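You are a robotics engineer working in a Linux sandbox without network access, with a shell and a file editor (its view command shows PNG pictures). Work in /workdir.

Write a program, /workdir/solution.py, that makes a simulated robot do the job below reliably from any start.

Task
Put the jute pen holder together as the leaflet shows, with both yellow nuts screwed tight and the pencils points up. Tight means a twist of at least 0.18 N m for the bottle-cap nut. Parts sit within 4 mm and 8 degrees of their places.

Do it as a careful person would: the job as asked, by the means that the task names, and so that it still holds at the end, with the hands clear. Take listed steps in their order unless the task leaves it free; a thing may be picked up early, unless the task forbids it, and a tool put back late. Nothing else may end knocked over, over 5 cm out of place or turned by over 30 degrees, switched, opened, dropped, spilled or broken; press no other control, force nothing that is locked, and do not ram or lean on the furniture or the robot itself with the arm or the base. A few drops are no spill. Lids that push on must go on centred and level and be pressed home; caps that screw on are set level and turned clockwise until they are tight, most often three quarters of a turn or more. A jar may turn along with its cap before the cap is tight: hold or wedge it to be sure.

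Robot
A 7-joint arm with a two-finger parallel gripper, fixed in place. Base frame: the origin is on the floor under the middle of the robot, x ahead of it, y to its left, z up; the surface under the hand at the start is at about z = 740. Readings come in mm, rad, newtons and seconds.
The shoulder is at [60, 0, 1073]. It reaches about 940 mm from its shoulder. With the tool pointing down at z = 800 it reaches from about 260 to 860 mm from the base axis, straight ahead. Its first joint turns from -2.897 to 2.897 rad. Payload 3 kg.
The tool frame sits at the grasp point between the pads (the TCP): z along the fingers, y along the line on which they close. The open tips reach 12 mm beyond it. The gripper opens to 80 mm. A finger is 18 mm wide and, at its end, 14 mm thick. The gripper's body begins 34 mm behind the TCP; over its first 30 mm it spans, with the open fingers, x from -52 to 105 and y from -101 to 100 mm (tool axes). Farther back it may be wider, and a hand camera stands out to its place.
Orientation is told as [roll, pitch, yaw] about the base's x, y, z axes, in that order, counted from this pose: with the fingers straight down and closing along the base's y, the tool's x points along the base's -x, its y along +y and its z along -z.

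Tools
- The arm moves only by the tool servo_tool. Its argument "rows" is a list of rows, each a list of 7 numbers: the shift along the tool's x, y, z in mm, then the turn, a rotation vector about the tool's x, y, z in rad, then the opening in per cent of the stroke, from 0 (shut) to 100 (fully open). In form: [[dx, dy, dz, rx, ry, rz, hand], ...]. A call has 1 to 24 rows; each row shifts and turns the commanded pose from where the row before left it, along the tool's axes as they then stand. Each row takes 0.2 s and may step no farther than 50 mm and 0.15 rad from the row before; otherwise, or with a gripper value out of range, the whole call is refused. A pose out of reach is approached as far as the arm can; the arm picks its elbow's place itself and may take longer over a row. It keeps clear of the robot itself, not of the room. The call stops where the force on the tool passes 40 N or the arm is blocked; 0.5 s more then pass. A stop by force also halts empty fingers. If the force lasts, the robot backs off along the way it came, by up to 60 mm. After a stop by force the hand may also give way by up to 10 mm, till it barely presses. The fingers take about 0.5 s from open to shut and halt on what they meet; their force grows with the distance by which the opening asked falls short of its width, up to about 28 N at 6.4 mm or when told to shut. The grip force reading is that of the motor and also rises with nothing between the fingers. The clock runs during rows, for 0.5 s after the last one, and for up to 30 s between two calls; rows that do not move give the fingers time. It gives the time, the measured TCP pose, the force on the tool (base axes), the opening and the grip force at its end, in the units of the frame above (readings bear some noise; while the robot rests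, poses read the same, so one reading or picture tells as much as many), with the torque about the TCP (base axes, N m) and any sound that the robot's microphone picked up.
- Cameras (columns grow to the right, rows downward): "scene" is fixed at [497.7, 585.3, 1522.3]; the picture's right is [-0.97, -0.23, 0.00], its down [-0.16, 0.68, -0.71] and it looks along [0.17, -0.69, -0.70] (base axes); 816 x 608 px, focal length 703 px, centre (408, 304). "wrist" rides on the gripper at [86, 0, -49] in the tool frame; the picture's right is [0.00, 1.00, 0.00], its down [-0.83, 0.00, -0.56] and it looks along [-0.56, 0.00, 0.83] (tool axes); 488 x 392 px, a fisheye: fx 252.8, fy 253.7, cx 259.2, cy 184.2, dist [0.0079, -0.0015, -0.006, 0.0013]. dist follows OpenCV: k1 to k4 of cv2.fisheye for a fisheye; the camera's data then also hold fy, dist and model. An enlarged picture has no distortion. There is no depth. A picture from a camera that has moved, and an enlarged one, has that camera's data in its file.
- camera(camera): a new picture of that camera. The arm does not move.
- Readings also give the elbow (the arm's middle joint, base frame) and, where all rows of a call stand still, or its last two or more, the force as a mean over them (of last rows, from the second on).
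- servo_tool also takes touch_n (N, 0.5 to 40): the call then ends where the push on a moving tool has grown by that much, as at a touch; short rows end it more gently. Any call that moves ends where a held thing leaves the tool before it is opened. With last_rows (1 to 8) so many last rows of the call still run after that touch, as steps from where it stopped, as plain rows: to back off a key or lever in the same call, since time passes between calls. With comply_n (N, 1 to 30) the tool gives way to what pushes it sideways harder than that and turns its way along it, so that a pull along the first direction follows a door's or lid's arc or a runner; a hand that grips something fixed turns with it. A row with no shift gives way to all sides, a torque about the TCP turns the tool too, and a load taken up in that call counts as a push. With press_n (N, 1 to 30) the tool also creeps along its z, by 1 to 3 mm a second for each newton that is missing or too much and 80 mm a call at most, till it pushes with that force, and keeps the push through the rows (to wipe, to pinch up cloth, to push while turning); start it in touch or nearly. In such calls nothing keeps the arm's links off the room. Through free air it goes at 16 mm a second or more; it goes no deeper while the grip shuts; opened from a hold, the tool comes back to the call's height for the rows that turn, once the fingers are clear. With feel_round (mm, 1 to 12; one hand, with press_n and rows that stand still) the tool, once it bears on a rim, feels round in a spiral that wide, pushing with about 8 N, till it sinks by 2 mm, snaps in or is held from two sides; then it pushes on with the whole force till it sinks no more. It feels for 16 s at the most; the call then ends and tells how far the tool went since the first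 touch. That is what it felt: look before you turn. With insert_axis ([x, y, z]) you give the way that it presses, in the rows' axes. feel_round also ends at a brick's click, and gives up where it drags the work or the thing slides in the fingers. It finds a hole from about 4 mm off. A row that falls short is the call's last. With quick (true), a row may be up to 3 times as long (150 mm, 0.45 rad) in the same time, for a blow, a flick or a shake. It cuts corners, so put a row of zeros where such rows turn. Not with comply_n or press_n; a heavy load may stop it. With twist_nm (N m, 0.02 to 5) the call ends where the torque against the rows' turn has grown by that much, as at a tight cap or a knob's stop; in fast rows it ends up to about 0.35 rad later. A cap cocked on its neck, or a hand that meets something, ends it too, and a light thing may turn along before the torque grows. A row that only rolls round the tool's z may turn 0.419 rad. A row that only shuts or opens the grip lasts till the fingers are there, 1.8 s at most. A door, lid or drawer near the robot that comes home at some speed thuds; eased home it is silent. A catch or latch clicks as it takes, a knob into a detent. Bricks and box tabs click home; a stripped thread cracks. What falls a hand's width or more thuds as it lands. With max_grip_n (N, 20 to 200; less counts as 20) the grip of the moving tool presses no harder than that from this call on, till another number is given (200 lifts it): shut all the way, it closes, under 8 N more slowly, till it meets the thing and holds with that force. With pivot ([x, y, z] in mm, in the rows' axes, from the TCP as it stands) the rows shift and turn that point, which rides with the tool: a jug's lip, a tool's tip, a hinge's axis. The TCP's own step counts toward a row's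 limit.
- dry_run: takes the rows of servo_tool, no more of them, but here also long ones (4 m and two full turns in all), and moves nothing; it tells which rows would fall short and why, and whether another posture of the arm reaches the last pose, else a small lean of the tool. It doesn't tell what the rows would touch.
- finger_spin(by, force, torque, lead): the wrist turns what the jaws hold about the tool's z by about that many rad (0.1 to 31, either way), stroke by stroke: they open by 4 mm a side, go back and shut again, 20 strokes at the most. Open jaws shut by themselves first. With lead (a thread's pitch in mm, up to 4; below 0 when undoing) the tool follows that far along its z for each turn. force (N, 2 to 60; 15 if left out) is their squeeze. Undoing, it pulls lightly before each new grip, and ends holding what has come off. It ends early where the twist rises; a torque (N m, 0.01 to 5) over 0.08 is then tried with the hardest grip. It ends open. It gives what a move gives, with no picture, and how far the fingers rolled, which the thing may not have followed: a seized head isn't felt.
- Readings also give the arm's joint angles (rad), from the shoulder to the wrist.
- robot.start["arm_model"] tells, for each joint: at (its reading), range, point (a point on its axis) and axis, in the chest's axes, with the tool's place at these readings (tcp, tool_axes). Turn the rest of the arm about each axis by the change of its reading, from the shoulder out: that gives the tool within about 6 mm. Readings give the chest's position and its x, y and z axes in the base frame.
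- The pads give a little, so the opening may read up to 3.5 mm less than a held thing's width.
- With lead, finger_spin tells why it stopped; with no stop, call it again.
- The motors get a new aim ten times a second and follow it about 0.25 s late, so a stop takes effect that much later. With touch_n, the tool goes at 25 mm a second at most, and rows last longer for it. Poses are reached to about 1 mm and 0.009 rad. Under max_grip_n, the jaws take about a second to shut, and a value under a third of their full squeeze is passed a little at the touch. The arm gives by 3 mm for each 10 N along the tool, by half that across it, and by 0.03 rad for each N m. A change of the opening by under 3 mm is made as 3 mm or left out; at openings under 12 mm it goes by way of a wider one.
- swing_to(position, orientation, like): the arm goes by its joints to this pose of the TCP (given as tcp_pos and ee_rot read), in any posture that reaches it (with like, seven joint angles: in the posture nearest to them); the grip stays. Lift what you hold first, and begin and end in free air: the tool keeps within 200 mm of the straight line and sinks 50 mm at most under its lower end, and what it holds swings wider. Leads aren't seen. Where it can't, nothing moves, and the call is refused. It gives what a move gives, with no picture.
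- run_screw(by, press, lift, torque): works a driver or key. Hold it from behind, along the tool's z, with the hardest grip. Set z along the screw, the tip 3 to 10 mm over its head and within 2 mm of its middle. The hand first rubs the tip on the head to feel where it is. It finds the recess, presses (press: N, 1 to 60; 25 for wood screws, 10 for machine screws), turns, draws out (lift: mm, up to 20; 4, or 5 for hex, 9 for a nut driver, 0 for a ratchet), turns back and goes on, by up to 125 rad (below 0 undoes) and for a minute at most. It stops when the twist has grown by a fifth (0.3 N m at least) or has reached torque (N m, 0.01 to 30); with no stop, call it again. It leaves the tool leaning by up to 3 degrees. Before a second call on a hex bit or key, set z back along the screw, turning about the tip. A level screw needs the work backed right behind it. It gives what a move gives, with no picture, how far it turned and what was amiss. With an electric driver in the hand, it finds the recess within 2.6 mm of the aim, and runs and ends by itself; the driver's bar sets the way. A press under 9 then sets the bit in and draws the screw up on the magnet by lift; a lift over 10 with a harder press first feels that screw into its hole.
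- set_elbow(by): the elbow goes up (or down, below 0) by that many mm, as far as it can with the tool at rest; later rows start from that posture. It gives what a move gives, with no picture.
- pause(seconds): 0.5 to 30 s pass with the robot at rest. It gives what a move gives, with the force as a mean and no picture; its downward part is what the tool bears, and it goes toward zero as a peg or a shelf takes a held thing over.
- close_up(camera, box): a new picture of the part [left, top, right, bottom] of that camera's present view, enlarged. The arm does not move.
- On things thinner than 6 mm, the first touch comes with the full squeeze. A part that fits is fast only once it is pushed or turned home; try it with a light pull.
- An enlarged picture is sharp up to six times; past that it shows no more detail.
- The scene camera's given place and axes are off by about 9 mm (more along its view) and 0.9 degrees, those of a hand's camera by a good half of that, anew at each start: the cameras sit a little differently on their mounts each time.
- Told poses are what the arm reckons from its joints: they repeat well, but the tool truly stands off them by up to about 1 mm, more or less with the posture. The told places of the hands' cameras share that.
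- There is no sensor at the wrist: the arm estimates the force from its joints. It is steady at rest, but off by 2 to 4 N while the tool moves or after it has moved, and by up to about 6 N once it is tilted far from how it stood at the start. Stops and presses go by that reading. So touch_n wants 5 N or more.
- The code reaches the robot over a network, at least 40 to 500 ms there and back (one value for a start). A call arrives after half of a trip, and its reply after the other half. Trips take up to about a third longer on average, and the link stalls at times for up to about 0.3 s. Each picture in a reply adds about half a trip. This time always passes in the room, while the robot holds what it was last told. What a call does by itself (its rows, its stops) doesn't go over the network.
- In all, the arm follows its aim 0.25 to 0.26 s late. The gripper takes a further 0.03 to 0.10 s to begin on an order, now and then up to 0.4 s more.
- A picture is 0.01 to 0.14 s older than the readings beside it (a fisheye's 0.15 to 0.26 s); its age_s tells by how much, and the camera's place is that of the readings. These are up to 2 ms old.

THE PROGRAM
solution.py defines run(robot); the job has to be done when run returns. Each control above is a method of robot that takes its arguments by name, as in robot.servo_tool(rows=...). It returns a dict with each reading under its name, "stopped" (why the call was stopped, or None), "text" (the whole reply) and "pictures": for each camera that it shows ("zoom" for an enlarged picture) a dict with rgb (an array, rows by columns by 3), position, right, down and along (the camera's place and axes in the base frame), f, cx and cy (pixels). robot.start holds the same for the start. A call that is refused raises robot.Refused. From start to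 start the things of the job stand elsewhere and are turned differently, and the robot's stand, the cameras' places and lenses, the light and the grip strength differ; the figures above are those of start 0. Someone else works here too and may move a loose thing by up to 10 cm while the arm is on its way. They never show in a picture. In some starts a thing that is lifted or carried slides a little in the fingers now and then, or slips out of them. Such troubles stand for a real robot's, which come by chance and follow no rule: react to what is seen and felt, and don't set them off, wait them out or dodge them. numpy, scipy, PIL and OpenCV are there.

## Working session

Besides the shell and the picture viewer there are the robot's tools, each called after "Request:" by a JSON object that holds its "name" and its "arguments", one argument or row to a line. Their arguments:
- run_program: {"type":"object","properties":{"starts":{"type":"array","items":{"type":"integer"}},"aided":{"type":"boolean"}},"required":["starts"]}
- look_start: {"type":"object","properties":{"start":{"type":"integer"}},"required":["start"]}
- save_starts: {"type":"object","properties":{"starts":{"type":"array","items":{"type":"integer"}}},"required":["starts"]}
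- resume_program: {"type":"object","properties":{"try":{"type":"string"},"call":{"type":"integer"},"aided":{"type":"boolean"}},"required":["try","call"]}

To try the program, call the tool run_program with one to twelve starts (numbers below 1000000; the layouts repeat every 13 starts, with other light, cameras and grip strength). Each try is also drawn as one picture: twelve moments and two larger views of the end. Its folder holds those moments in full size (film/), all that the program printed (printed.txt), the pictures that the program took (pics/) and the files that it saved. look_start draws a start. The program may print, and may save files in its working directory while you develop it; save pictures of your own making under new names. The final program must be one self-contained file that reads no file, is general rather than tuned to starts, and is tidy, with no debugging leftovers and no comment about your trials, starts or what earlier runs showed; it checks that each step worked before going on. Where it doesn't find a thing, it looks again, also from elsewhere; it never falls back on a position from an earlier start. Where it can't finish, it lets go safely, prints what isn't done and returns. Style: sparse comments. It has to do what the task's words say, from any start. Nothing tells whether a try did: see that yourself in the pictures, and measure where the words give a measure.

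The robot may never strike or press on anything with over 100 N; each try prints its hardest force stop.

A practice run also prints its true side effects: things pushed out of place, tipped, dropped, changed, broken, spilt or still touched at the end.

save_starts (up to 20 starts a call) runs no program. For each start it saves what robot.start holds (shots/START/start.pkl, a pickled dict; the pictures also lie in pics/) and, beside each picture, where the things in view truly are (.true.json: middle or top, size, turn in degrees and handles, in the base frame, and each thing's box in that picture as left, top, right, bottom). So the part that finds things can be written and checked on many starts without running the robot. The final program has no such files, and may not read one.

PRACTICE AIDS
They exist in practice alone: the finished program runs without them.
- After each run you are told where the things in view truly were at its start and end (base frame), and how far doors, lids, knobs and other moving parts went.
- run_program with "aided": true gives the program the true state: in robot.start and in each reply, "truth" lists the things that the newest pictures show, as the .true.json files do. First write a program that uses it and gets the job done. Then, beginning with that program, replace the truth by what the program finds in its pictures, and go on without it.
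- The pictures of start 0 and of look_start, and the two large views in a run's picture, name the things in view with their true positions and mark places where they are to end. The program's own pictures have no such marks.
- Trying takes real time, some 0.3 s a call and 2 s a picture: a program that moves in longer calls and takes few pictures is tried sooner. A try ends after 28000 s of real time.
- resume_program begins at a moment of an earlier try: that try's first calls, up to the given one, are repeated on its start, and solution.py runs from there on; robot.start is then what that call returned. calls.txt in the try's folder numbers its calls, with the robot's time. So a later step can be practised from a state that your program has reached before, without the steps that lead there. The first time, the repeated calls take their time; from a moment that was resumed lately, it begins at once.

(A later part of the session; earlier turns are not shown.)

```bash
cd /workdir && cat src/f_arm.py src/g_world.py src/i_move.py
```

```text
# ---------------------------------------------------------------- arm and cameras

class Arm:
    def __init__(self, robot):
        self.robot, self.reading = robot, robot.start
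        self.kin = Kinematics(robot.start)
        self.aim = self.pose
        self.opening = 80.0

    @property
    def pose(self):
        return reading_pose(self.reading)

    @property
    def joints(self):
        return np.array(self.reading["joint angles"])

    @property
    def width(self):
        return self.reading["grip_width"]

    @property
    def gripping(self):
        return self.reading["grasp_force"] > 2 and self.width > 1.2

    def rows(self, poses, step, turn):
        rows, last = [], self.aim
        for pose in poses:
            spin = rotvec(last.R.T @ pose.R)
            n = int(np.ceil(max(np.linalg.norm(pose.p - last.p) / step, np.linalg.norm(spin) / turn, 1e-9)))
            for i in range(n):
                shift = (pose.p - last.p) / n @ last.R @ rot(spin * i / n)
                rows.append([*map(float, shift), *map(float, spin / n), self.opening / 0.8])
            last = pose
        return rows

    def send(self, rows, **guard):
        for i in range(0, len(rows), 24):
            self.reading = self.robot.servo_tool(rows=rows[i:i + 24], **guard)
            if self.reading["stopped"]:
                return False
        return True

    def still(self, count):
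        return [[0, 0, 0, 0, 0, 0, self.opening / 0.8]] * count

    def holds(self):
        """A soft thing gives in the grip, so a slack grip is read a second time."""
        if not self.gripping:
            self.grip(self.opening)
        return self.gripping

    def false_alarm(self):
        return "left the tool" in (self.reading["stopped"] or "") and self.holds()

    def move(self, *poses, step=40, turn=0.14, rest=2, free=True, **guard):
        """Straight through the poses. A free move ends in the air, where the reading shows the aim."""
        for _ in range(4):
            done = self.send(self.rows(poses, step, turn) + self.still(rest), **guard)
            self.aim = self.pose if free or not done else poses[-1]
            if not self.false_alarm():
                break
            poses = poses[np.argmin([np.linalg.norm(pose.p - self.aim.p) for pose in poses]):]
        return done

    def feel(self, pose, step, push, rest=1):
        """Towards a pose till the push has grown by so much."""
        return self.move(pose, step=step, rest=rest, free=False, touch_n=push)

    def grip(self, opening, **limit):
        self.opening = float(np.clip(opening, 0, 80))
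        for _ in range(3):
            if self.send(self.still(2), **limit):
                break
            self.aim = self.pose

    def swing(self, pose, joints):
        angles = Rotation.from_matrix(pose.R @ DOWN).as_euler("xyz")
        for _ in range(4):
            try:
                self.reading = self.robot.swing_to(position=pose.p.tolist(), orientation=angles.tolist(),
                                                   like=[float(q) for q in joints])
            except self.robot.Refused:
                return False
            self.aim = self.pose
            if not self.false_alarm():
                break
        self.send(self.still(1))
        self.aim = self.pose
        return True


class Eyes:
    """Takes pictures and corrects them for the wrist camera's mounting and colour cast."""

    def __init__(self, arm):
        self.arm, self.robot = arm, arm.robot
        self.lens = View(self.robot.start["pictures"]["wrist"])
        self.mount, self.pictures = arm.pose.inv() * self.lens.told, 1
        self.correction = np.zeros(6)
        self.gains = np.ones(3, np.float32)

    def camera(self, tool):
        return (tool * self.mount).nudged(self.correction)

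    def correct(self, view):
        view.camera = view.told.nudged(self.correction)
        if view.dist is not None:
            view.clear = view.uncovered([view.hand])
        return view

    def wrist(self, picture):
        view = View(picture)
        view.rgb *= self.gains
        self.pictures += 1
        off = (self.arm.pose * self.mount).inv() * view.told
        self.mount = self.mount.nudged(np.r_[off.p, rotvec(off.R)] / self.pictures)
        view.tool, view.width = view.told * self.mount.inv(), self.arm.width
        view.hand = Thing("hand", PALM + fingers(view.width), view.tool)
        return self.correct(view)

    def wide(self):
        return self.wrist(self.robot.camera(camera="wrist")["pictures"]["wrist"])

    def zoom(self, points, margin):
        """A close-up of these points and of margin (mm) round them."""
        camera = self.camera(self.arm.pose)
        around = np.vstack([camera.R.T[:2], -camera.R.T[:2]]) * margin
        uv = self.lens.project((np.reshape(points, (-1, 1, 3)) + around).reshape(-1, 3), camera)
        size = self.lens.rgb.shape[1::-1]
        low, high = np.clip(uv.min(0), 0, size), np.clip(uv.max(0), 0, size)
        if (high - low).min() < 12:
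            return self.wide()
        reply = self.robot.close_up(camera="wrist", box=[float(v) for v in (*low, *high)])
        return self.wrist(reply["pictures"]["zoom"])

    def looking_at(self, point, axes, distance):
        """The tool's pose that shows the point from that far, clear of the fingers."""
        camera = self.camera(Pose(R=axes))
        return Pose(point - distance * camera.R @ rot(EX * 8 * DEG) @ EZ - camera.p, axes)


# ---------------------------------------------------------------- what stands where

class Skyline:
    """How high things stand at and near each place."""

    def __init__(self, points, table, walls):
        self.walls = walls
        heights = np.full((400, 400), float(table))
        np.maximum.at(heights, self.cells(points), points[:, 2])
        self.heights = ndimage.maximum_filter(heights, 7)

    @staticmethod
    def cells(points):
        return tuple(np.clip(points[:, :2] // 6 + 200, 0, 399).astype(int).T)

    def headroom(self, points):
        return (points[:, 2] - self.heights[self.cells(points)]).min()

    def room(self, points):
        return min([self.headroom(points)] + [wall.distance(points).min() - 8 for wall in self.walls])


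class World:
    def __init__(self, table):
        self.table = table
        self.base, self.middle = None, np.array([450.0, 0.0, table])
        self.loose, self.fitted, self.fixed, self.walls = [], [], [], []
        self.clutter = self.bare = np.zeros((0, 2))
        self.mishaps = []

    def things(self, *without):
        everything = [self.base, *self.fitted, *self.loose, *self.fixed]
        return [thing for thing in everything if thing and thing not in without]

    def mounted(self, kind):
        return next((thing for thing in (self.base, *self.fitted) if thing.kind == kind), None)

    def around(self, point, *without):
        return [thing for thing in self.things(*without) if thing.distance(point) < 130]

    def move_base(self, pose):
        shift = pose * self.base.pose.inv()
        for thing in (self.base, *self.fitted):
            thing.pose = shift * thing.pose

    def unclutter(self, *things):
        """What has been recognised is no longer clutter."""
        places = np.column_stack([self.clutter, np.full(len(self.clutter), self.table)])
        self.clutter = self.clutter[np.min([thing.distance(places) for thing in things], 0) > 16]

    def obstacles(self, point, *without, reach=300):
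        """Points of what surely stands near a point, and of how low and how high unknown things may stand."""
        layers = [np.column_stack([self.clutter, np.full(len(self.clutter), self.table + h)]) for h in (24, 53)]
        things = [thing for thing in self.things(*without) + self.walls if thing not in without]
        known = np.vstack([np.zeros((0, 3)), *(thing.points() for thing in things)])
        return [p[np.linalg.norm(p[:, :2] - point[:2], axis=1) < reach] for p in (known, *layers)]

    def skyline(self, *without):
        points = np.vstack(self.obstacles(np.zeros(3), *self.walls, *without, reach=np.inf))
        return Skyline(points, self.table, self.walls)

    def arm_room(self, limbs):
        """How far the arm keeps from the walls and the leaflet."""
        big = self.walls + [thing for thing in self.fixed if thing.kind == "leaflet"]
        return min([100] + [thing.distance(limbs).min() - ARM_RADIUS for thing in big])

    def ill_luck(self, tool):
        """How often the hand has been blocked on its way to about this pose."""
        return sum(np.linalg.norm((tool.p - other.p)[:2]) < 25 and angle_between(tool, other) < 0.25
                   for other in self.mishaps)

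    def hidden(self, eye, points, *without):
        """The share of these points that other things hide."""
        away = np.reshape(points, (-1, 3)) - eye
        return np.mean(cast(self.things(*without), eye, unit(away))[0] < np.linalg.norm(away, axis=1) - 3)

    def free_spot(self, thing, shoulder):
        """A bare place on the table that is easy to reach and has room for the thing."""
        near, needed = thing.pose.p, 160 if thing.kind == "yoke" else 105
        taken = np.vstack(self.obstacles(near, thing, reach=np.inf))[:, :2]
        places = np.column_stack([self.bare, np.full(len(self.bare), self.table)])
        room = np.min([cKDTree(taken).query(self.bare)[0], *(wall.distance(places) - 110 for wall in self.walls)], 0)
        radius = np.linalg.norm(self.bare - shoulder[:2], axis=1)
        cost = np.linalg.norm(self.bare - near[:2], axis=1) + 5 * np.maximum(np.abs(radius - 550) - 120, 0)
        return places[(cost + 0.5 * np.maximum(needed - room, 0) ** 2).argmin()]


# ---------------------------------------------------------------- getting about

class Mover:
    """Takes the hand, and what it holds, from place to place without touching anything."""

    def __init__(self, arm, eyes, world):
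        self.arm, self.kin, self.eyes, self.world = arm, arm.kin, eyes, world
        self.held = None

    def outline(self):
        """Points on the hand and its load, in the tool's frame."""
        points = [HAND_POINTS, *(solid.edges(EZ, 25)[0] for solid in fingers(self.arm.width))]
        return np.vstack(points + ([self.held.points()[::7]] if self.held else []))

    def check_grip(self):
        if self.held and not self.arm.holds():
            raise Setback(f"the {self.held.kind} slipped out")

    def feel(self, *args):
        done = self.arm.feel(*args)
        self.check_grip()
        return done

    def go(self, *poses, **options):
        arm = self.arm
        unhindered = arm.move(*poses, **options) or "blocked" in (arm.reading["stopped"] or "")
        self.check_grip()
        if not unhindered or np.linalg.norm(arm.pose.p - poses[-1].p) > 6 or angle_between(arm.pose, poses[-1]) > 0.2:
            self.world.mishaps.append(poses[-1])
            raise Setback("the way was blocked")

    def raised(self, pose, joints, level, points):
        """The pose lifted till its lowest point is at that level, and moved in or out if the reach asks for it."""
        high = pose.up(max(0, self.world.table + level - pose(points)[:, 2].min()))
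        outward = (high.p - self.kin.shoulder) * (1, 1, 0)
        for _ in range(40):
            if high.p[2] > pose.p[2] and self.kin.slack(high) < 3:
                high = high.moved(unit(outward) * 4 * np.sign(550 - np.linalg.norm(outward)))
        return high, self.kin.solve(high, joints)

    def inward(self, pose, joints, distance):
        """The pose drawn towards the middle of the bench."""
        pose = pose.moved(unit((self.world.middle - pose.p) * (1, 1, 0)) * distance)
        return pose, None if joints is None else self.kin.solve(pose, joints)

    def margin(self, a, b, sky, points):
        """By how much a swing between two postures has more room than it needs. Near its ends it needs little."""
        share = np.linspace(0, 1, int(np.abs(b - a).max() / 0.05) + 2)
        rooms = np.array([min(sky.room(self.kin.forward(q)[0](points)), self.world.arm_room(self.kin.limbs(q)))
                          for q in a + np.outer(share, b - a)])
        return (rooms - np.minimum(12, np.minimum(rooms[0] + 50 * share, rooms[-1] + 50 * share[::-1]) - 1)).min()

    def route(self, goal, joints, sky, points):
        """Ways out from the hand's place and from the goal, between whose ends the arm can swing."""
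        tops = [thing.points()[:, 2].max() - self.world.table for thing in self.world.loose]
        best, most = None, -12
        for detours in ((0, 0), (0, 110), (110, 0), (110, 110), (220, 220)):
            for level in range(int(max([50] + tops)) + 20, 340, 20):
                ends = self.raised(self.arm.pose, self.arm.joints, level, points), self.raised(goal, joints, level, points)
                (first, a), (last, b) = (self.inward(*end, detour) for end, detour in zip(ends, detours))
                if a is None or b is None:
                    continue
                headroom = min(sky.headroom(pose.moved((end.p - pose.p) * share)(points))
                               for pose, (end, _) in zip((first, last), ends) for share in np.linspace(0, 1, 8))
                margin = min(headroom - 12, self.margin(a, b, sky, points)) if headroom > 0 else -99
                if margin > most + 1 or margin > 0:
                    best, most = ([ends[0][0], first], b, ends[1][0]), margin
                if margin > 0:
                    return best
        if not best:
            raise Setback("no free way was found")
        return best

    def swing(self, joints):
        """By the joints; a swing that bows out far goes in halves, so that its path is known."""
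        arm = self.arm
        path = [self.kin.forward(q)[0] for q in np.linspace(arm.joints, joints, 13)]
        bow = np.array([pose.p for pose in path]) - np.linspace(path[0].p, path[-1].p, 13)
        if bow[:, 2].min() < -35 or np.linalg.norm(bow, axis=1).max() > 130:
            self.swing((arm.joints + joints) / 2)
            path = path[6:]
        if not arm.swing(path[-1], joints):
            self.go(*path[1:])
        self.check_grip()
        if np.linalg.norm(arm.pose.p - path[-1].p) > 15:
            raise Setback("the way was blocked")

    def travel(self, goal, joints=None, opening=None):
        arm = self.arm
        joints = self.kin.posture(goal) if joints is None else self.kin.solve(goal, joints)
        self.world.mishaps.append(goal)
        if joints is None:
            raise Setback("a place is out of reach")
        sky, points, start = self.world.skyline(), self.outline(), arm.pose
        turn = rotvec(start.R.T @ goal.R)
        line = [Pose(start.p + (goal.p - start.p) * t, start.R @ rot(turn * t)) for t in np.linspace(0, 1, 12)]
        rooms = [sky.room(pose(points)) for pose in line]
        slight = np.linalg.norm((goal.p - start.p)[:2]) < 8 and np.linalg.norm(turn) < 0.05
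        if np.abs(joints - arm.joints).max() > 0.5 or (min(rooms) < 12 and not slight):
            for _ in range(3):
                way_up, posture, over_goal = self.route(goal, joints, sky, points)
                expected = self.kin.solve(way_up[-1], arm.joints)
                if np.linalg.norm(way_up[-1].p - arm.pose.p) > 3:
                    self.go(*way_up, step=30, rest=0)
                if expected is None or np.abs(expected - arm.joints).max() < 0.12:
                    break
            self.swing(posture)
            if np.linalg.norm(over_goal.p - arm.pose.p) > 20:
                self.go(over_goal, step=30, rest=0)
        arm.opening = arm.opening if self.held else opening or arm.opening
        self.go(goal, step=25)
        self.world.mishaps.remove(goal)

    def vantage(self, points, distance, turn=0, tilt=-10, *without):
        """Goes where the camera sees the points well, as nearly as may be from the given side."""
        points = np.reshape(points, (-1, 3))
        centre, sky, outline = points.mean(0), self.world.skyline(), self.outline()
        options = []
        for t, lean, far in itertools.product((0, 35, -35, 70, -70, 115, -115, 160), (-20, 0, 18), (0, 60, 130)):
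            axes = tool_axes(self.kin.azimuth(centre) + t * DEG, lean * DEG)
            pose = self.eyes.looking_at(centre, axes, distance + far)
            if self.kin.slack(pose) > 10 and sky.room(pose(outline)) > 25:
                hidden = self.world.hidden(pose(EYE), points[::len(points) // 30 + 1], *without)
                cost = abs(wrap((t - turn) * DEG)) + abs(lean - tilt) / 40 + far / 80
                options.append((cost + 4 * hidden + 7 * self.world.ill_luck(pose), pose))
        for _, pose in sorted(options, key=lambda option: option[0]):
            joints = self.kin.posture(pose)
            if joints is not None and self.world.arm_room(self.kin.limbs(joints)) > 15:
                return self.travel(pose, joints)
        raise Setback("a place cannot be looked at")
```

```bash
cd /workdir && cat src/h_plan.py; cat src/z_dev.py; cat x_drop.py x_base.py
```

```text
# ---------------------------------------------------------------- choosing grasps

PAD = 3.0
EYE = np.array([86.0, 0.0, -49.0])
ROUND = np.arange(0, 360, 10) * DEG
TWOFOLD = np.array([0, np.pi])
TILTS = (0, 10, 18, 25, 32, 40, 47, 54, -10, -20, -30, -38, -46, -54)
HAND_POINTS = np.vstack([solid.edges(EZ, 25)[0] for solid in HAND])


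class Grasp:
    """The tool's pose in a part's frame, with the pads' middle at a point of it."""

    def __init__(self, point, width, tilt, yaw=0, roll=0, cost=0.0):
        axes = tool_axes(yaw * DEG, tilt * DEG, roll * DEG)
        self.pose = Pose(np.array(point, float) - axes[:, 2] * PAD, axes)
        self.width, self.cost = width, cost + 0.4 * (tilt / 20) ** 2 + 0.1 * abs(roll)


def over(floor, tilt):
    """The lowest height of the pads' middle that keeps the tips off a floor."""
    return floor + 10.6 * np.cos(tilt * DEG) + 8.5 * abs(np.sin(tilt * DEG))


def off_table(height, tilt):
    """The pads' offset from a thin part that lies on its side, with the tips just bearing on the table."""
    return np.sign(tilt) * (height - over(-3, 90 - abs(tilt)))


def round_grasps(width, heights):
    """Across a round part: by its middle, or a little short of it where the hand leans far."""
    return [Grasp((-np.sign(t) * short, 0, max(h, over(0, t))), width, t, cost=c + 0.6 * short)
            for t in TILTS for h, c in heights for short in ((0, 5) if abs(t) > 28 else (0,))]


def grasps(kind):
    """The ways to hold a part, the turns about its axis that leave it the same, and how it may be rocked."""
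    if kind.endswith("can"):
        top = TALL if kind == "tall can" else SHORT
        return round_grasps(50, [(top - 17, 0), (top - 8, 2), (top / 2, 2)]), ROUND, (0, 6, -6)
    if kind == "reel":
        return round_grasps(26, [(20, 0), (26, 2), (32, 5)]), ROUND, (0, 8, -8, 16, -16)
    if kind == "nut":
        from_below = [Grasp((0, 0, NUT - h), 30, t, cost=-12) for t, h in ((130, 13.5), (126, 17), (-144, 15))]
        return round_grasps(30, [(0, 0), (17, 4)]) + from_below, ROUND, (0, 7, -7, 14, -14)
    if kind.endswith("bangle"):
        return round_grasps(60, [(0, 0)]), ROUND, (0,)
    if kind == "yoke":
        return [Grasp((x, 0, max(z, over(floor, t))), width, t, yaw=180, roll=r, cost=x / 30 + c)
                for x, width in ((44, 68), (52, 68), (79, 32)) for z, floor, c in ((4, -8, 0), (8, -2, 1.5))
                for t in (0, 8, 16, 25, 34) for r in (0, -5, 5, -10, 10) if width * np.tan(abs(r) * DEG) < 7
                ], TWOFOLD, (0,)
    if kind.endswith("divider"):
        holds = [(t, DIVIDER - depth, c) for t in TILTS for depth, c in ((5, 0), (1, 1.5))]
        faces = [Grasp((x, 0, h), 4, t, cost=c + 0.5 + abs(x - 13 * np.sign(-t or 1)) / 13)
                 for x in (0, 13, -13) for t, h, c in holds]
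        edges = [Grasp((0, 0, h), 50, t, yaw=90 + skew, cost=c + abs(skew) / 5)
                 for skew in (0, 11, -11) for t, h, c in holds]
        lying = [Grasp((0, off_table(2, t), DIVIDER - 8), 50, t, yaw=90, cost=3) for t in (56, 66, -44, -54, -66)]
        return faces + edges + lying, TWOFOLD, (0,)
    return [Grasp((x, 0, z), 7, t, cost=c + abs(z - 72) / 10 + abs(t - 54) / 40 - 0.4 * (t / 20) ** 2)
            for z in (62, 72, 82) for t in (46, 54, 62, 70, -68, -78)
            for x, c in ((0, 0), (-3 * np.sign(t), 1), (off_table(3.5, t), 6))], np.arange(0, 360, 6) * DEG, (0,)


def pinches(kind):
    """Where a part can be taken at all: a point, the axis that the pads close on, and the width there."""
    if kind.endswith("can"):
        top = TALL if kind == "tall can" else SHORT
        return [((0, 0, z), "y", 50) for z in (top - 15, top - 5, top / 2, 10)] + [((0, 23, top - 6), "y", 4)]
    if kind == "reel":
        return [((0, 0, z), "y", 26) for z in (17, 30, 5)] + [((0, 0, REEL / 2), "z", REEL)]
    if kind == "nut":
        return [((0, 0, z), "y", 30) for z in (11, 4)] + [((0, 0, NUT / 2), "z", NUT)]
    if kind.endswith("bangle"):
        return [((0, 0, 8), "y", 60), ((0, 28, 7), "y", 4), ((0, 28, BANGLE / 2), "z", BANGLE)]
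    if kind == "yoke":
        return [((x, 0, 3), "y", 68 if x < 66 else 32) for x in (0, 25, 55, 79, 112)] + [((0, 24, 2.5), "z", YOKE)]
    if kind.endswith("divider"):
        return [((0, 0, 48), "x", 50), ((0, 0, 20), "x", 40), ((0, 0, 28), "z", DIVIDER),
                *(((x, 0, z), "y", 4) for x, z in ((0, 50), (18, 50), (13, 28), (13, 7)))]
    return [((0, 0, z), "y", 7) for z in (65, 85, 45, 105, 20)]


def rough_grasps(kind):
    """Ways to get hold of an awkwardly placed part, down to the very corners of the pads."""
    found = []
    for rank, (point, line, width) in enumerate(pinches(kind)):
        corner = 8 + (width / 12 if kind.endswith(("can", "bangle")) else 0)
        shifts = (0, 0), (0, 6), (7, 6), (-7, 6), (corner, corner), (-corner, corner)
        for side, angle, (x, back) in itertools.product((0, 180), range(-170, 170, 17), shifts):
            turns = {"x": (angle, 90 + side, 0), "y": (angle, side, 0), "z": (0, angle, 90 - side)}[line]
            grasp = Grasp(point, width, *turns)
            grasp.pose = grasp.pose * Pose((x, 0, -back))
            grasp.cost = rank + min(grasp.cost, 4) + 0.03 * (x * x + back * back)
            found += [grasp] * (side == 0 or line == "z" or any(point[:2]))
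    return found


def clearance(solids, tool, points):
    x, y, z = tool.coordinates(points)
    close = (np.abs(x - 25) < 95) & (np.abs(y) < 120) & (np.abs(z + 80) < 105)
    near = np.column_stack([x[close], y[close], z[close]])
    return min([12.0] + [solid.distance(near).min() for solid in solids if len(near)])


def way_out(tool):
    """Upwards, in the plane between the pads."""
    return unit(EZ - tool.R[:, 1] * tool.R[2, 1])


def exits(thing, points):
    """The shifts that bring a flat part out from under whatever overhangs it, the shortest first."""
    own = thing.points()
    top = own[:, 2].max()
    points = points[np.linalg.norm(points - thing.pose.p, axis=1) < 200]
    above, beside = cKDTree(points[points[:, 2] > top + 1, :2]), points[points[:, 2] < top + 1]
    if np.ptp(own[:, 2]) > 16 or thing.kind == "yoke" or above.query(own[:, :2])[0].min() > 3:
        return [np.zeros(3)]
    found = []
    for angle in ROUND:
        for shift in np.outer(range(3, 100, 3), rot(EZ * angle) @ EX):
            if len(beside) and thing.distance(beside - shift).min() < 1.5:
                break
            if above.query((own + shift)[:, :2])[0].min() > 4:
                found.append(shift)
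                break
    return sorted(found, key=np.linalg.norm) or [np.zeros(3)]


class Stance:
    """A pose of the tool on a part, how wide the fingers may open there, and what speaks against it."""

    def __init__(self, pose, spin, cost):
        self.pose, self.spin, self.cost = pose, spin, cost
        self.opening = self.room = self.joints = self.step = self.exit = None
        self.lift = self.stroke = 0


class Site:
    """Where a part is to be taken or left."""

    def __init__(self, kin, world, thing, pose, gaps, hover):
        self.kin, self.world, self.thing, self.pose = kin, world, thing, pose
        self.gaps, self.hover = gaps, hover
        self.hard, self.low, self.tall = world.obstacles(pose.p, thing)
        self.exits = [np.zeros(3)]

    def stances(self, grasp, spins, rocks=(0,), lift=0):
        """Stances within reach, the handiest first."""
        found = []
        rises = self.pose.R[2] @ Rotation.from_rotvec(np.outer(spins, EZ)).as_matrix() @ grasp.pose.R
        for spin, rock in itertools.product(spins[(rises[:, 2] < -0.15) & (np.abs(rises[:, 1]) < 0.45)], rocks):
            tool = self.pose.up(lift) * Pose(R=rot(EZ * spin)) * grasp.pose
            middle, axes = tool(EZ * PAD), rot(np.cross(tool.R[:, 1], EZ) * rock * DEG) @ tool.R
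            tool = Pose(middle - axes[:, 2] * PAD, axes)
            slack = self.kin.slack(tool)
            if slack > 0:
                heading = np.arctan2(-tool.R[0, 1], tool.R[1, 1])
                cost = 0.25 * abs(wrap(heading - self.kin.azimuth(tool.p))) + 0.25 * abs(rock)
                found.append(Stance(tool, spin, cost + 4 * np.exp(-slack / 15) + 4 * np.exp(-slack / 3)))
        return sorted(found, key=lambda stance: stance.cost)

    def slides(self, tool, width, shift):
        shares = np.linspace(1, 0, int(np.ceil(np.linalg.norm(shift) / 5)), endpoint=False)
        return all(clearance(HAND + fingers(width), tool.moved(shift * share), self.hard) > 1.5 for share in shares)

    def admits(self, stance, width):
        """Checks a stance against the surroundings and the arm, and adds to its cost."""
        pose, table = stance.pose, self.world.table
        body = pose(HAND_POINTS)[:, 2].min() - table
        tips = pose([(x, y * (width / 2 + 19), 12) for x in (-7, 7) for y in SIDES])
        if body < 2 or tips[:, 2].min() < table - 1.5:
            return False
        body = min(body, clearance(HAND, pose, self.hard))
        if body < 0.5:
            return False
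        options = []
        for gap in self.gaps:
            opening = min(width + 2 * gap, 80)
            room = min(clearance(fingers(opening), pose.moved(way_out(pose) * h), self.hard) for h in (0, 9))
            options.append((0.3 * max(0, 3.5 - room) ** 2 + 0.3 * (self.gaps[0] - gap), opening, room))
            if room > 3.5:
                break
        cost, stance.opening, room = min(options)
        stance.room = min(room, body)
        q = stance.joints = self.kin.posture(pose) if room > 0 and self.kin.slack(pose.up(self.hover)) > 0 else None
        high = None if q is None else self.kin.solve(pose.up(self.hover), q)
        elbow_room = -1 if high is None else min(self.world.arm_room(self.kin.limbs(joints)) for joints in (q, high))
        if elbow_room < 0:
            return False
        cost += 0.1 * max(0, 30 - elbow_room)
        cost += 0.06 * max(0, 9 - body) ** 2 + 3 * (clearance(HAND, pose, self.tall) < 3)
        cost += 6 * (clearance(HAND + fingers(stance.opening), pose, self.low) < 3)
        cost += 2 * self.world.hidden(pose.up(self.hover)(EYE), pose(EZ * PAD), self.thing)
        stance.exit = next((shift for shift in self.exits if self.slides(pose, width, shift)), None)
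        cost += 7 * self.world.ill_luck(pose) + 8 * (stance.exit is None)
        stance.cost += cost + max(self.kin.strain(q), self.kin.strain(high))
        return True

    def best(self, stances, width, limit):
        best = None
        for stance in stances:
            if stance.cost >= limit:
                break
            if self.admits(stance, width) and stance.cost < limit:
                best, limit = stance, stance.cost
        return best

    def stroke(self, stances, width):
        """The best clockwise run of stances, told by its first one."""
        usable = {round(s.spin / DEG / 10) % 36: s for s in stances
                  if self.admits(s, width) and s.room > 2.5 and s.cost < 6}
        best = None
        for first, stance in usable.items():
            run = [stance]
            while len(run) < 15 and (first - len(run)) % 36 in usable:
                run.append(usable[(first - len(run)) % 36])
                if np.abs(run[-1].joints - run[-2].joints).max() > 0.6:
                    break
                cost = np.mean([s.cost for s in run]) + 25 / (len(run) - 1)
                if len(run) > 4 and (not best or cost < best[0]):
                    best = cost, stance, (len(run) - 1) * 10 * DEG
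        if best:
            cost, stance, stance.stroke = best
            stance.cost = cost
            return stance


class Target(Site):
    """Where a part is to be left. Where the hand cannot follow it down, it may drop by so much."""

    def __init__(self, kin, world, thing, step):
        super().__init__(kin, world, thing, world.base.pose * step.seat, (4, 3), 60)
        self.step, self.host, self.drop = step, world.mounted(step.host), step.drop
        self.spins = grasps(thing.kind)[1]

    def lifts(self, grasp):
        if not self.host:
            return range(0, self.drop + 1, 4)
        points = self.host.points()
        for lift in range(0, self.drop + 1, 2):
            tool = self.pose.up(lift) * grasp.pose
            if clearance(HAND, tool, points) > 2.5 and clearance(fingers(grasp.width), tool, points) > 1:
                return [lift]
        return []

    def stance(self, grasp, limit):
        for lift in self.lifts(grasp):
            extra = self.step.cost + lift * (0.12 if self.host else 0.5)
            put = extra < limit and self.best(self.stances(grasp, self.spins, lift=lift), grasp.width, limit - extra)
            if put:
                put.step, put.lift, put.cost = self.step, lift, put.cost + extra
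                return put
        return None


def plan_put(targets, grasp, limit=90):
    """The best stance for leaving a part at one of these targets, or None."""
    best = None
    for target in targets:
        best = target.stance(grasp, best.cost - 0.3 if best else limit) or best
    return best


def plan_move(kin, world, thing, targets=(), rough=False):
    """The best grasp for taking a part, to one of the targets if any are given, with its stance, or None."""
    family, spins, rocks = grasps(thing.kind)
    if rough:
        family, spins, rocks = rough_grasps(thing.kind), spins[::1 + len(spins) // 30], (0, 15, -15)
    here = Site(kin, world, thing, thing.pose, (7, 5, 3), 50)
    here.exits = exits(thing, here.hard)
    own = part(thing.kind, Pose()).points()
    best, limit = None, 40
    for grasp in sorted(family, key=lambda g: g.cost):
        stances = grasp.cost < limit and here.stances(grasp, spins, rocks)
        if stances and clearance(HAND + fingers(grasp.width + 10), grasp.pose, own) >= 2:
            pick = here.best(stances, grasp.width, limit - grasp.cost)
            put = pick and (plan_put(targets, grasp, limit - grasp.cost - pick.cost) if targets else Stance(None, 0, 0))
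            if put:
                best, limit = (grasp, pick), grasp.cost + pick.cost + put.cost
    return best


def plan_strokes(kin, world, nut, seat):
    """The stance that allows the longest turns of a nut in its seat, or None."""
    site = Site(kin, world, nut, seat, (4, 3), 60)
    best, limit = None, 14
    for grasp in sorted(grasps("nut")[0], key=lambda g: g.cost):
        stance = grasp.cost + 2 < limit and site.stroke(site.stances(grasp, ROUND), grasp.width)
        if stance and grasp.cost + stance.cost < limit:
            best, limit = stance, grasp.cost + stance.cost
    return best


# ================================================================ DEV HOOKS
import pickle as _pk, base64 as _b64, traceback as _tb, time as _time, zlib as _zl, os as _os
np.set_printoptions(precision=2, suppress=True, linewidth=200)
_LOG = []; _S = dict(calls=0, clock=0.0, job=None, n=0)
def _log(*a):
    _LOG.append(f"[{_S['calls']:4d} {_S['clock']:6.1f}] " + " ".join(str(x) for x in a))
    with open("log.txt", "a") as f: f.write(_LOG[-1] + "\n")
class _Robot:
    def __init__(s, r): s._r = r; s.start = r.start; s.Refused = r.Refused
    def __getattr__(s, name):
        if name.startswith("__"): raise AttributeError(name)
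        def call(**k):
            _S["calls"] += 1
            try: rep = getattr(s._r, name)(**k)
            except s._r.Refused as e:
                _log("REFUSED", name, str(e)[:200]); raise
            _S["clock"] = rep.get("clock", _S["clock"]); _S["last"] = rep
            if rep.get("stopped") and "as was asked" not in rep["stopped"]: _log("  stopped:", rep["stopped"][:150], "F", rep.get("force"), "T", rep.get("torque"))
            for line in rep.get("text", "").split("\n"):
                if "sound" in line.lower() or "heard" in line.lower(): _log("  SOUND", line[:150])
            return rep
        return call
def _draw(view, thing, others, tag):
    im = np.ascontiguousarray(np.clip(view.rgb, 0, 255).astype(np.uint8)[..., ::-1]) if not hasattr(view, "_im") else view._im
    o = Outline(view, view.camera, thing, [view.hand, *others], 1.5)
    if len(o.uv):
        o.scan(1.0, 14); o.match(np.zeros(len(o.uv)), 0.4)
        for uv, w, of, s in zip(o.uv, o.weight, o.offset, o.scale):
            ok = w > 0.12 and abs(of / s) < np.hypot(.4, .8 / s)
            cv2.circle(im, (int(round(uv[0] * 16)), int(round(uv[1] * 16))), 18, (255, 80, 0) if ok else (255, 0, 255), -1, cv2.LINE_AA, 4)
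    view._im = im; view._k = getattr(view, "_k", 0) + 1
    cv2.putText(im, tag, (4, 14 * view._k), 0, .45, (0, 0, 0), 3); cv2.putText(im, tag, (4, 14 * view._k), 0, .45, (255, 255, 255), 1)
    cv2.imwrite(f"f{view._call:04d}.jpg", im)
_match = match
def match(thing, views, frame, sigma, others, *a, **k):
    t = _time.process_time(); seen, share = _match(thing, views, frame, sigma, others, *a, **k)
    if views[0].dist is None:
        d = frame.inv() * seen.pose * thing.pose.inv() * frame
        _log(f"    fit {thing.kind:14s} sh {share:.2f} d", d.p, "deg", np.degrees(rotvec(d.R)).round(1), f"{_time.process_time() - t:.1f}s")
        for t in _S.get("last", {}).get("truth") or []:
            c = seen.pose(np.array(_MID[thing.kind])) if thing.kind in _MID else None
            if c is not None and np.linalg.norm(c - t["centre"]) < 14 and thing.kind.split()[-1] in t["name"]: _log("        truth err", c - t["centre"], "tilt", t["tilt"], "mine", round(np.degrees(seen.pose.lean), 1))
        if len(views) == 1: _draw(views[0], seen, others, f"{views[0]._call} {thing.kind} {share:.2f}")
        else: _S["views"] = views
        _FITS.append((views[0]._call, thing.kind, (thing.pose.p, thing.pose.R), (frame.p, frame.R), sigma, [(o.kind, o.pose.p, o.pose.R) for o in others], a, k))
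    return seen, share
_MID = {k: (0, 0, h / 2) for k, h in {"base": 66, "tall can": 117, "short can": 70, "reel": 34, "yoke": 5, "nut": 15, "red bangle": 12, "green bangle": 12, "orange divider": 56, "blue divider": 56, "red pencil": 135, "yellow pencil": 135, "blue pencil": 135}.items()}
_FITS = []; _VIEWS = {}
_wrist = Eyes.wrist
def _w(self, picture):
    v = _wrist(self, picture); v._call = _S["calls"]
    _VIEWS[v._call] = dict(jpg=cv2.imencode(".jpg", np.asarray(picture["rgb"])[..., :3], [cv2.IMWRITE_JPEG_QUALITY, 97, cv2.IMWRITE_JPEG_SAMPLING_FACTOR, cv2.IMWRITE_JPEG_SAMPLING_FACTOR_444])[1].tobytes(), pic={k: x for k, x in picture.items() if k != "rgb"}, tool=(v.tool.p, v.tool.R), width=v.width, corr=self.correction.copy(), gains=self.gains.copy())
    return v
Eyes.wrist = _w
def _hook(cls, name, after=None, before=None):
    f = getattr(cls, name)
    def g(self, *a, **k):
        if before: before(self, *a, **k)
        r = f(self, *a, **k)
        if after: after(self, r, *a, **k)
        return r
    setattr(cls, name, g)
def _hd(job, p): return round(np.degrees(wrap(np.arctan2(-p.R[0, 1], p.R[1, 1]) - job.world.base.pose.yaw)))
def _save(job, tag):
    rob = job.arm.robot; rd = job.arm.reading
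    job.arm.robot = job.eyes.robot = None; job.arm.reading = {k: v for k, v in rd.items() if k not in ("pictures", "truth")}
    st = dict(arm={k: v for k, v in job.arm.__dict__.items()}, eyes={k: v for k, v in job.eyes.__dict__.items() if k not in ("arm", "lens")},
              world=job.world.__dict__, held=(job.mover.held, 0), scout={k: v for k, v in job.scout.__dict__.items() if k not in ("arm", "eyes", "mover", "world")}, left=len(job.left), own={k: v for k, v in job.__dict__.items() if k not in ("arm", "eyes", "world", "mover", "scout", "left")},
              lens={k: v for k, v in job.eyes.lens.__dict__.items() if k != "rgb"})
    _pk.dump(_plain(st), open(f"state{_S['calls']:04d}.pkl", "wb"))
    job.arm.robot = job.eyes.robot = rob; job.arm.reading = rd
    _log("STATE", tag)
def _plain(o):
    if isinstance(o, Thing): return ("@T", o.kind, _plain(o.pose), None if o.kind in SHAPES else _plain(o.solids))
    if isinstance(o, Step): return None
    if isinstance(o, (Pose, Solid, Kinematics, Grasp)): return ("@O", type(o).__name__, _plain({k: v for k, v in o.__dict__.items() if k != "cloud"}))
    if isinstance(o, dict): return {k: _plain(v) for k, v in o.items()}
    if isinstance(o, (list, tuple)): return type(o)(_plain(v) for v in o)
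    return o
def _rich(o):
    if isinstance(o, tuple) and o and isinstance(o[0], str) and o[0] == "@T": return Thing(o[1], SHAPES[o[1]] if o[3] is None else _rich(o[3]), _rich(o[2]))
    if isinstance(o, tuple) and o and isinstance(o[0], str) and o[0] == "@O":
        x = object.__new__(globals()[o[1]]); x.__dict__.update(_rich(o[2])); return x
    if isinstance(o, dict): return {k: _rich(v) for k, v in o.items()}
    if isinstance(o, (list, tuple)): return type(o)(_rich(v) for v in o)
    return o
def _restore(robot, blob):
    st = _rich(_pk.loads(blob)); job = object.__new__(Job)
    job.arm = object.__new__(Arm); job.arm.__dict__.update(st["arm"]); job.arm.robot = robot
    job.eyes = object.__new__(Eyes); job.eyes.__dict__.update(st["eyes"]); job.eyes.robot = robot; job.eyes.arm = job.arm
    job.eyes.lens = object.__new__(View); job.eyes.lens.__dict__.update(st["lens"]); job.eyes.lens.rgb = np.zeros((392, 488, 3))
    job.world = World(740); job.world.__dict__.update(st["world"])
    job.mover = Mover(job.arm, job.eyes, job.world); job.mover.held, _ = st["held"]
    job.scout = Scout(job.arm, job.eyes, job.mover, job.world); job.scout.__dict__.update(st["scout"])
    job.left = leaflet()[18 - st["left"]:]; job.__dict__.update(st["own"])
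    return job
def _stock(self, r, *a, **k):
    F = self.frame.inv()
    _log("stock table", round(self.world.table, 2), "clutter", len(self.world.clutter), "wall", self.world.walls[0].solids[0].pose.p[0], "corr", self.eyes.correction * [1, 1, 1, 1e3, 1e3, 1e3])
    _log("   ", "; ".join(f"{t.kind} {middle(t)[:2].round(1)}" for t in [self.world.base] + self.world.loose))
_hook(Scout, "take_stock", _stock)
_hook(Job, "do", before=lambda self, step: (_log("=== STEP", step, step.seat.p), self.surveyed and _save(self, step.kind)))
_hook(Scout, "survey", lambda self, r: (setattr(_S["job"], "surveyed", True), _save(_S["job"], "surveyed")))
def _chosen(self, r, things, step):
    th, g, p, direct = r
    _log(f"  plan{'' if direct else ' STOPOVER'} c{g.cost:.1f}+{p.cost:.1f} w{g.width} at", g.pose((0, 0, 3)).round(), f"tilt {np.degrees(np.arcsin(-g.pose.R[2, 0])):.0f} pick hd {_hd(self, p.pose)} roll {np.degrees(p.pose.R[2, 1]):.0f} op {p.opening} rm {p.room:.1f} slack {self.arm.kin.slack(p.pose):.0f}")
_hook(Job, "choose", _chosen)
_hook(Job, "place", before=lambda self, step, p: _log(f"  put seat {step.seat.p} c{p.cost:.1f} hd {_hd(self, p.pose)} op {p.opening} rm {p.room:.1f} lift {p.lift}"))
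_hook(Job, "stroke", lambda self, r, *a: _log(f"  twist {'T' if r else '-' if a[-1] else '.'}"))
_hook(Job, "hover", before=lambda self, th, p, _: p.stroke and _log(f"  strokes c{p.cost:.1f} hd {_hd(self, p.pose)} tilt {np.degrees(np.arcsin(-p.pose.R[2, 0])):.0f} op {p.opening} rm {p.room:.1f} stroke {np.degrees(p.stroke):.0f}"))
_hook(Job, "take", lambda self, r, *a: _log("  taken width", self.arm.width))
_hook(Job, "blockers", lambda self, r, *a: _log("  blockers", [t.kind for t in r]))
_hook(Job, "take", before=lambda self, *a: (a[-1] is None or a[-1].any()) and _log("  sideways", a[-1]))
_hook(Job, "sight", lambda self, r, step, gate, **k: _log(f"  sight {gate} foot {self.foot():.1f} offset", r))
_hook(Job, "note_touch", before=lambda self, h: _log(f"  touch error {h - self.foot():.1f}"))
_hook(Job, "pass_gate", lambda self, r, *a: _log(f"  passed foot {self.foot():.1f}"))
_hook(Job, "lower", lambda self, r, *a: _log(f"  lowered foot {self.foot():.1f}", "F", self.arm.reading["force"]))
_hook(Job, "trace", lambda self, r, *a: _log("  traced", r))
_hook(Job, "tighten", lambda self, r, step: _log("  tight after", round(np.degrees(step.turned))))
_hook(Scout, "search", before=lambda self, *a: _log("  SEARCH", *a))
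_hook(Scout, "candidates", lambda self, r, chart, kind, *a: _S["job"].surveyed and _log("    candidates", kind, [(round(float(m), 2), middle(t).round().astype(int).tolist()) for m, t in r[:5]], "TRUTH", [(t["centre"], t["yaw"], t["tilt"]) for t in _S["last"].get("truth") or [] if all(w in t["name"] for w in kind.split())]))
def _truth(kind): return [(t["centre"], t["yaw"], t["tilt"]) for t in _S["last"].get("truth") or [] if all(w in t["name"] for w in kind.split())]
def _confirmed(self, r, guesses):
    th = self.world.loose[-1] if r else guesses[0]
    _log("  CONFIRM", r, th.kind, middle(th).round(1), "tilt", round(np.degrees(np.arccos(np.clip(th.pose.R[2, 2], -1, 1)))), "TRUTH", _truth(th.kind))
    for v in _S.pop("views", []): _draw(v, th, self.world.around(middle(th), th), f"{v._call} {th.kind} {r}")
_hook(Scout, "confirm", _confirmed)
_plan = Job.plan
def _timed(self, thing, *steps, rough=False):
    t = _time.process_time(); r = _plan(self, thing, *steps, rough=rough)
    if rough or _time.process_time() - t > 8: _log(f"  planning rough={rough} {bool(r)} {_time.process_time() - t:.1f}s")
    return r
Job.plan = _timed
def _moved(self, r, *poses, **k):
    e = self.pose.p - poses[-1].p
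    if "touch_n" in k or "twist_nm" in k or np.linalg.norm(e) > 2.2: _log("      move", "ok" if r else "STOP", "err", e, "mrad", (rotvec(self.pose.R @ poses[-1].R.T) * 1e3).round(), "F", self.reading["force"], "touch" if "touch_n" in k else f"T {self.reading['torque']}" if "twist_nm" in k else "")
_hook(Arm, "move", _moved)
def _gripped(self, r, *a, **k):
    job = _S["job"]
    _log("      grip", a, "->", self.width, self.reading["grasp_force"], "F", self.reading["force"], *(("T", self.reading["torque"], "off", self.pose.p - self.aim.p) if job.left and job.left[0].screw else ()))
_hook(Arm, "grip", _gripped)
_hook(Arm, "swing", lambda self, r, pose, q: r and np.abs(q - self.joints).max() > 0.08 and _log("      SWING posture off", (self.joints - q).round(2)))
_si = Setback.__init__
def _sb(self, *a):
    _si(self, *a); _log("!!! SETBACK", *a)
    if "way" in a[0] or "reach" in a[0] or "met" in a[0]: _log("      at", _S["job"].arm.pose.p, "q", _S["job"].arm.joints)
    n = len(_S["job"].left); _S[n] = _S.get(n, 0) + 1
    if _S[n] > _LIM[0] or _S["clock"] > _LIM[1]: raise KeyboardInterrupt("dev abort")
_hook(Job, "recover", before=lambda self: isinstance(_sys.exc_info()[1], Setback) or _log("!!! SETBACK (error)", _tb.format_exc()[-900:]))
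import sys as _sys
Setback.__init__ = _sb
_RESUME = None; _LIM = [6, 2000]
def _experiment(job): job.assemble(); job.stand_back()
def run(robot):
    robot = _Robot(robot)
    try:
        if _RESUME:
            _S["calls"] = _RESUME[0]; job = _restore(robot, _zl.decompress(_b64.b64decode(_RESUME[1])))
        else: job = Job(robot)
        _S["job"] = job; _experiment(job)
    except BaseException:
        _log(_tb.format_exc()[-1200:]); print(_tb.format_exc()[-400:])
    _pk.dump((_VIEWS, _FITS), open("fits.pkl", "wb"))
    print("calls", _S["calls"], "clock", _S["clock"], "left", len(job.left), "setbacks", len([l for l in _LOG if "SETBACK" in l]))
_LIM=[12,3300]
_D={}
def _force(job):
    arm=job.arm; _D['stage']=None; o=arm.opening
    _log("FORCED drop", job.mover.held.kind, "from", round(job.foot()))
    arm.grip(min(80,arm.width+8)); arm.grip(o)
def _armed(self, r, *a, **k):
    if self.left[0].screw: return
    i=18-len(self.left); rng=_D['rng']
    if i>=_D['first'] and i not in _D['done'] and _D['n']<5:
        _D['done'].add(i)
        if rng.random()<_D['p'].get(self.left[0].kind.split()[-1],.6): _D['stage']=int(rng.choice([1,2,3,3,9,9])); _D['n']+=1
_hook(Job,'close_on',_armed)
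def _cg(self):
    if self.held and _D.get('stage'):
        if _D['stage']==1: _force(_S['job'])
        elif _D['stage']<9: _D['stage']-=1
_hook(Mover,'check_grip',before=_cg)
def _sw(self,joints):
    if self.held and _D.get('stage'):
        q=self.arm.joints+(joints-self.arm.joints)*_D['rng'].uniform(.1,.6)
        self.arm.swing(self.kin.forward(q)[0],q); _force(_S['job']); self.check_grip()
_hook(Mover,'swing',before=_sw)
def _experiment(job):
    rng=_D['rng']=np.random.default_rng(int(np.asarray(job.arm.robot.start['pictures']['scene']['rgb']).sum()))
    _D.update(first=int(rng.choice([0,0,0,2,2,4,5,7,9,13,13,15])),done=set(),n=0,p={'bangle':.3})
    job.assemble(); job.stand_back()
_LIM = [10, 2600]
```

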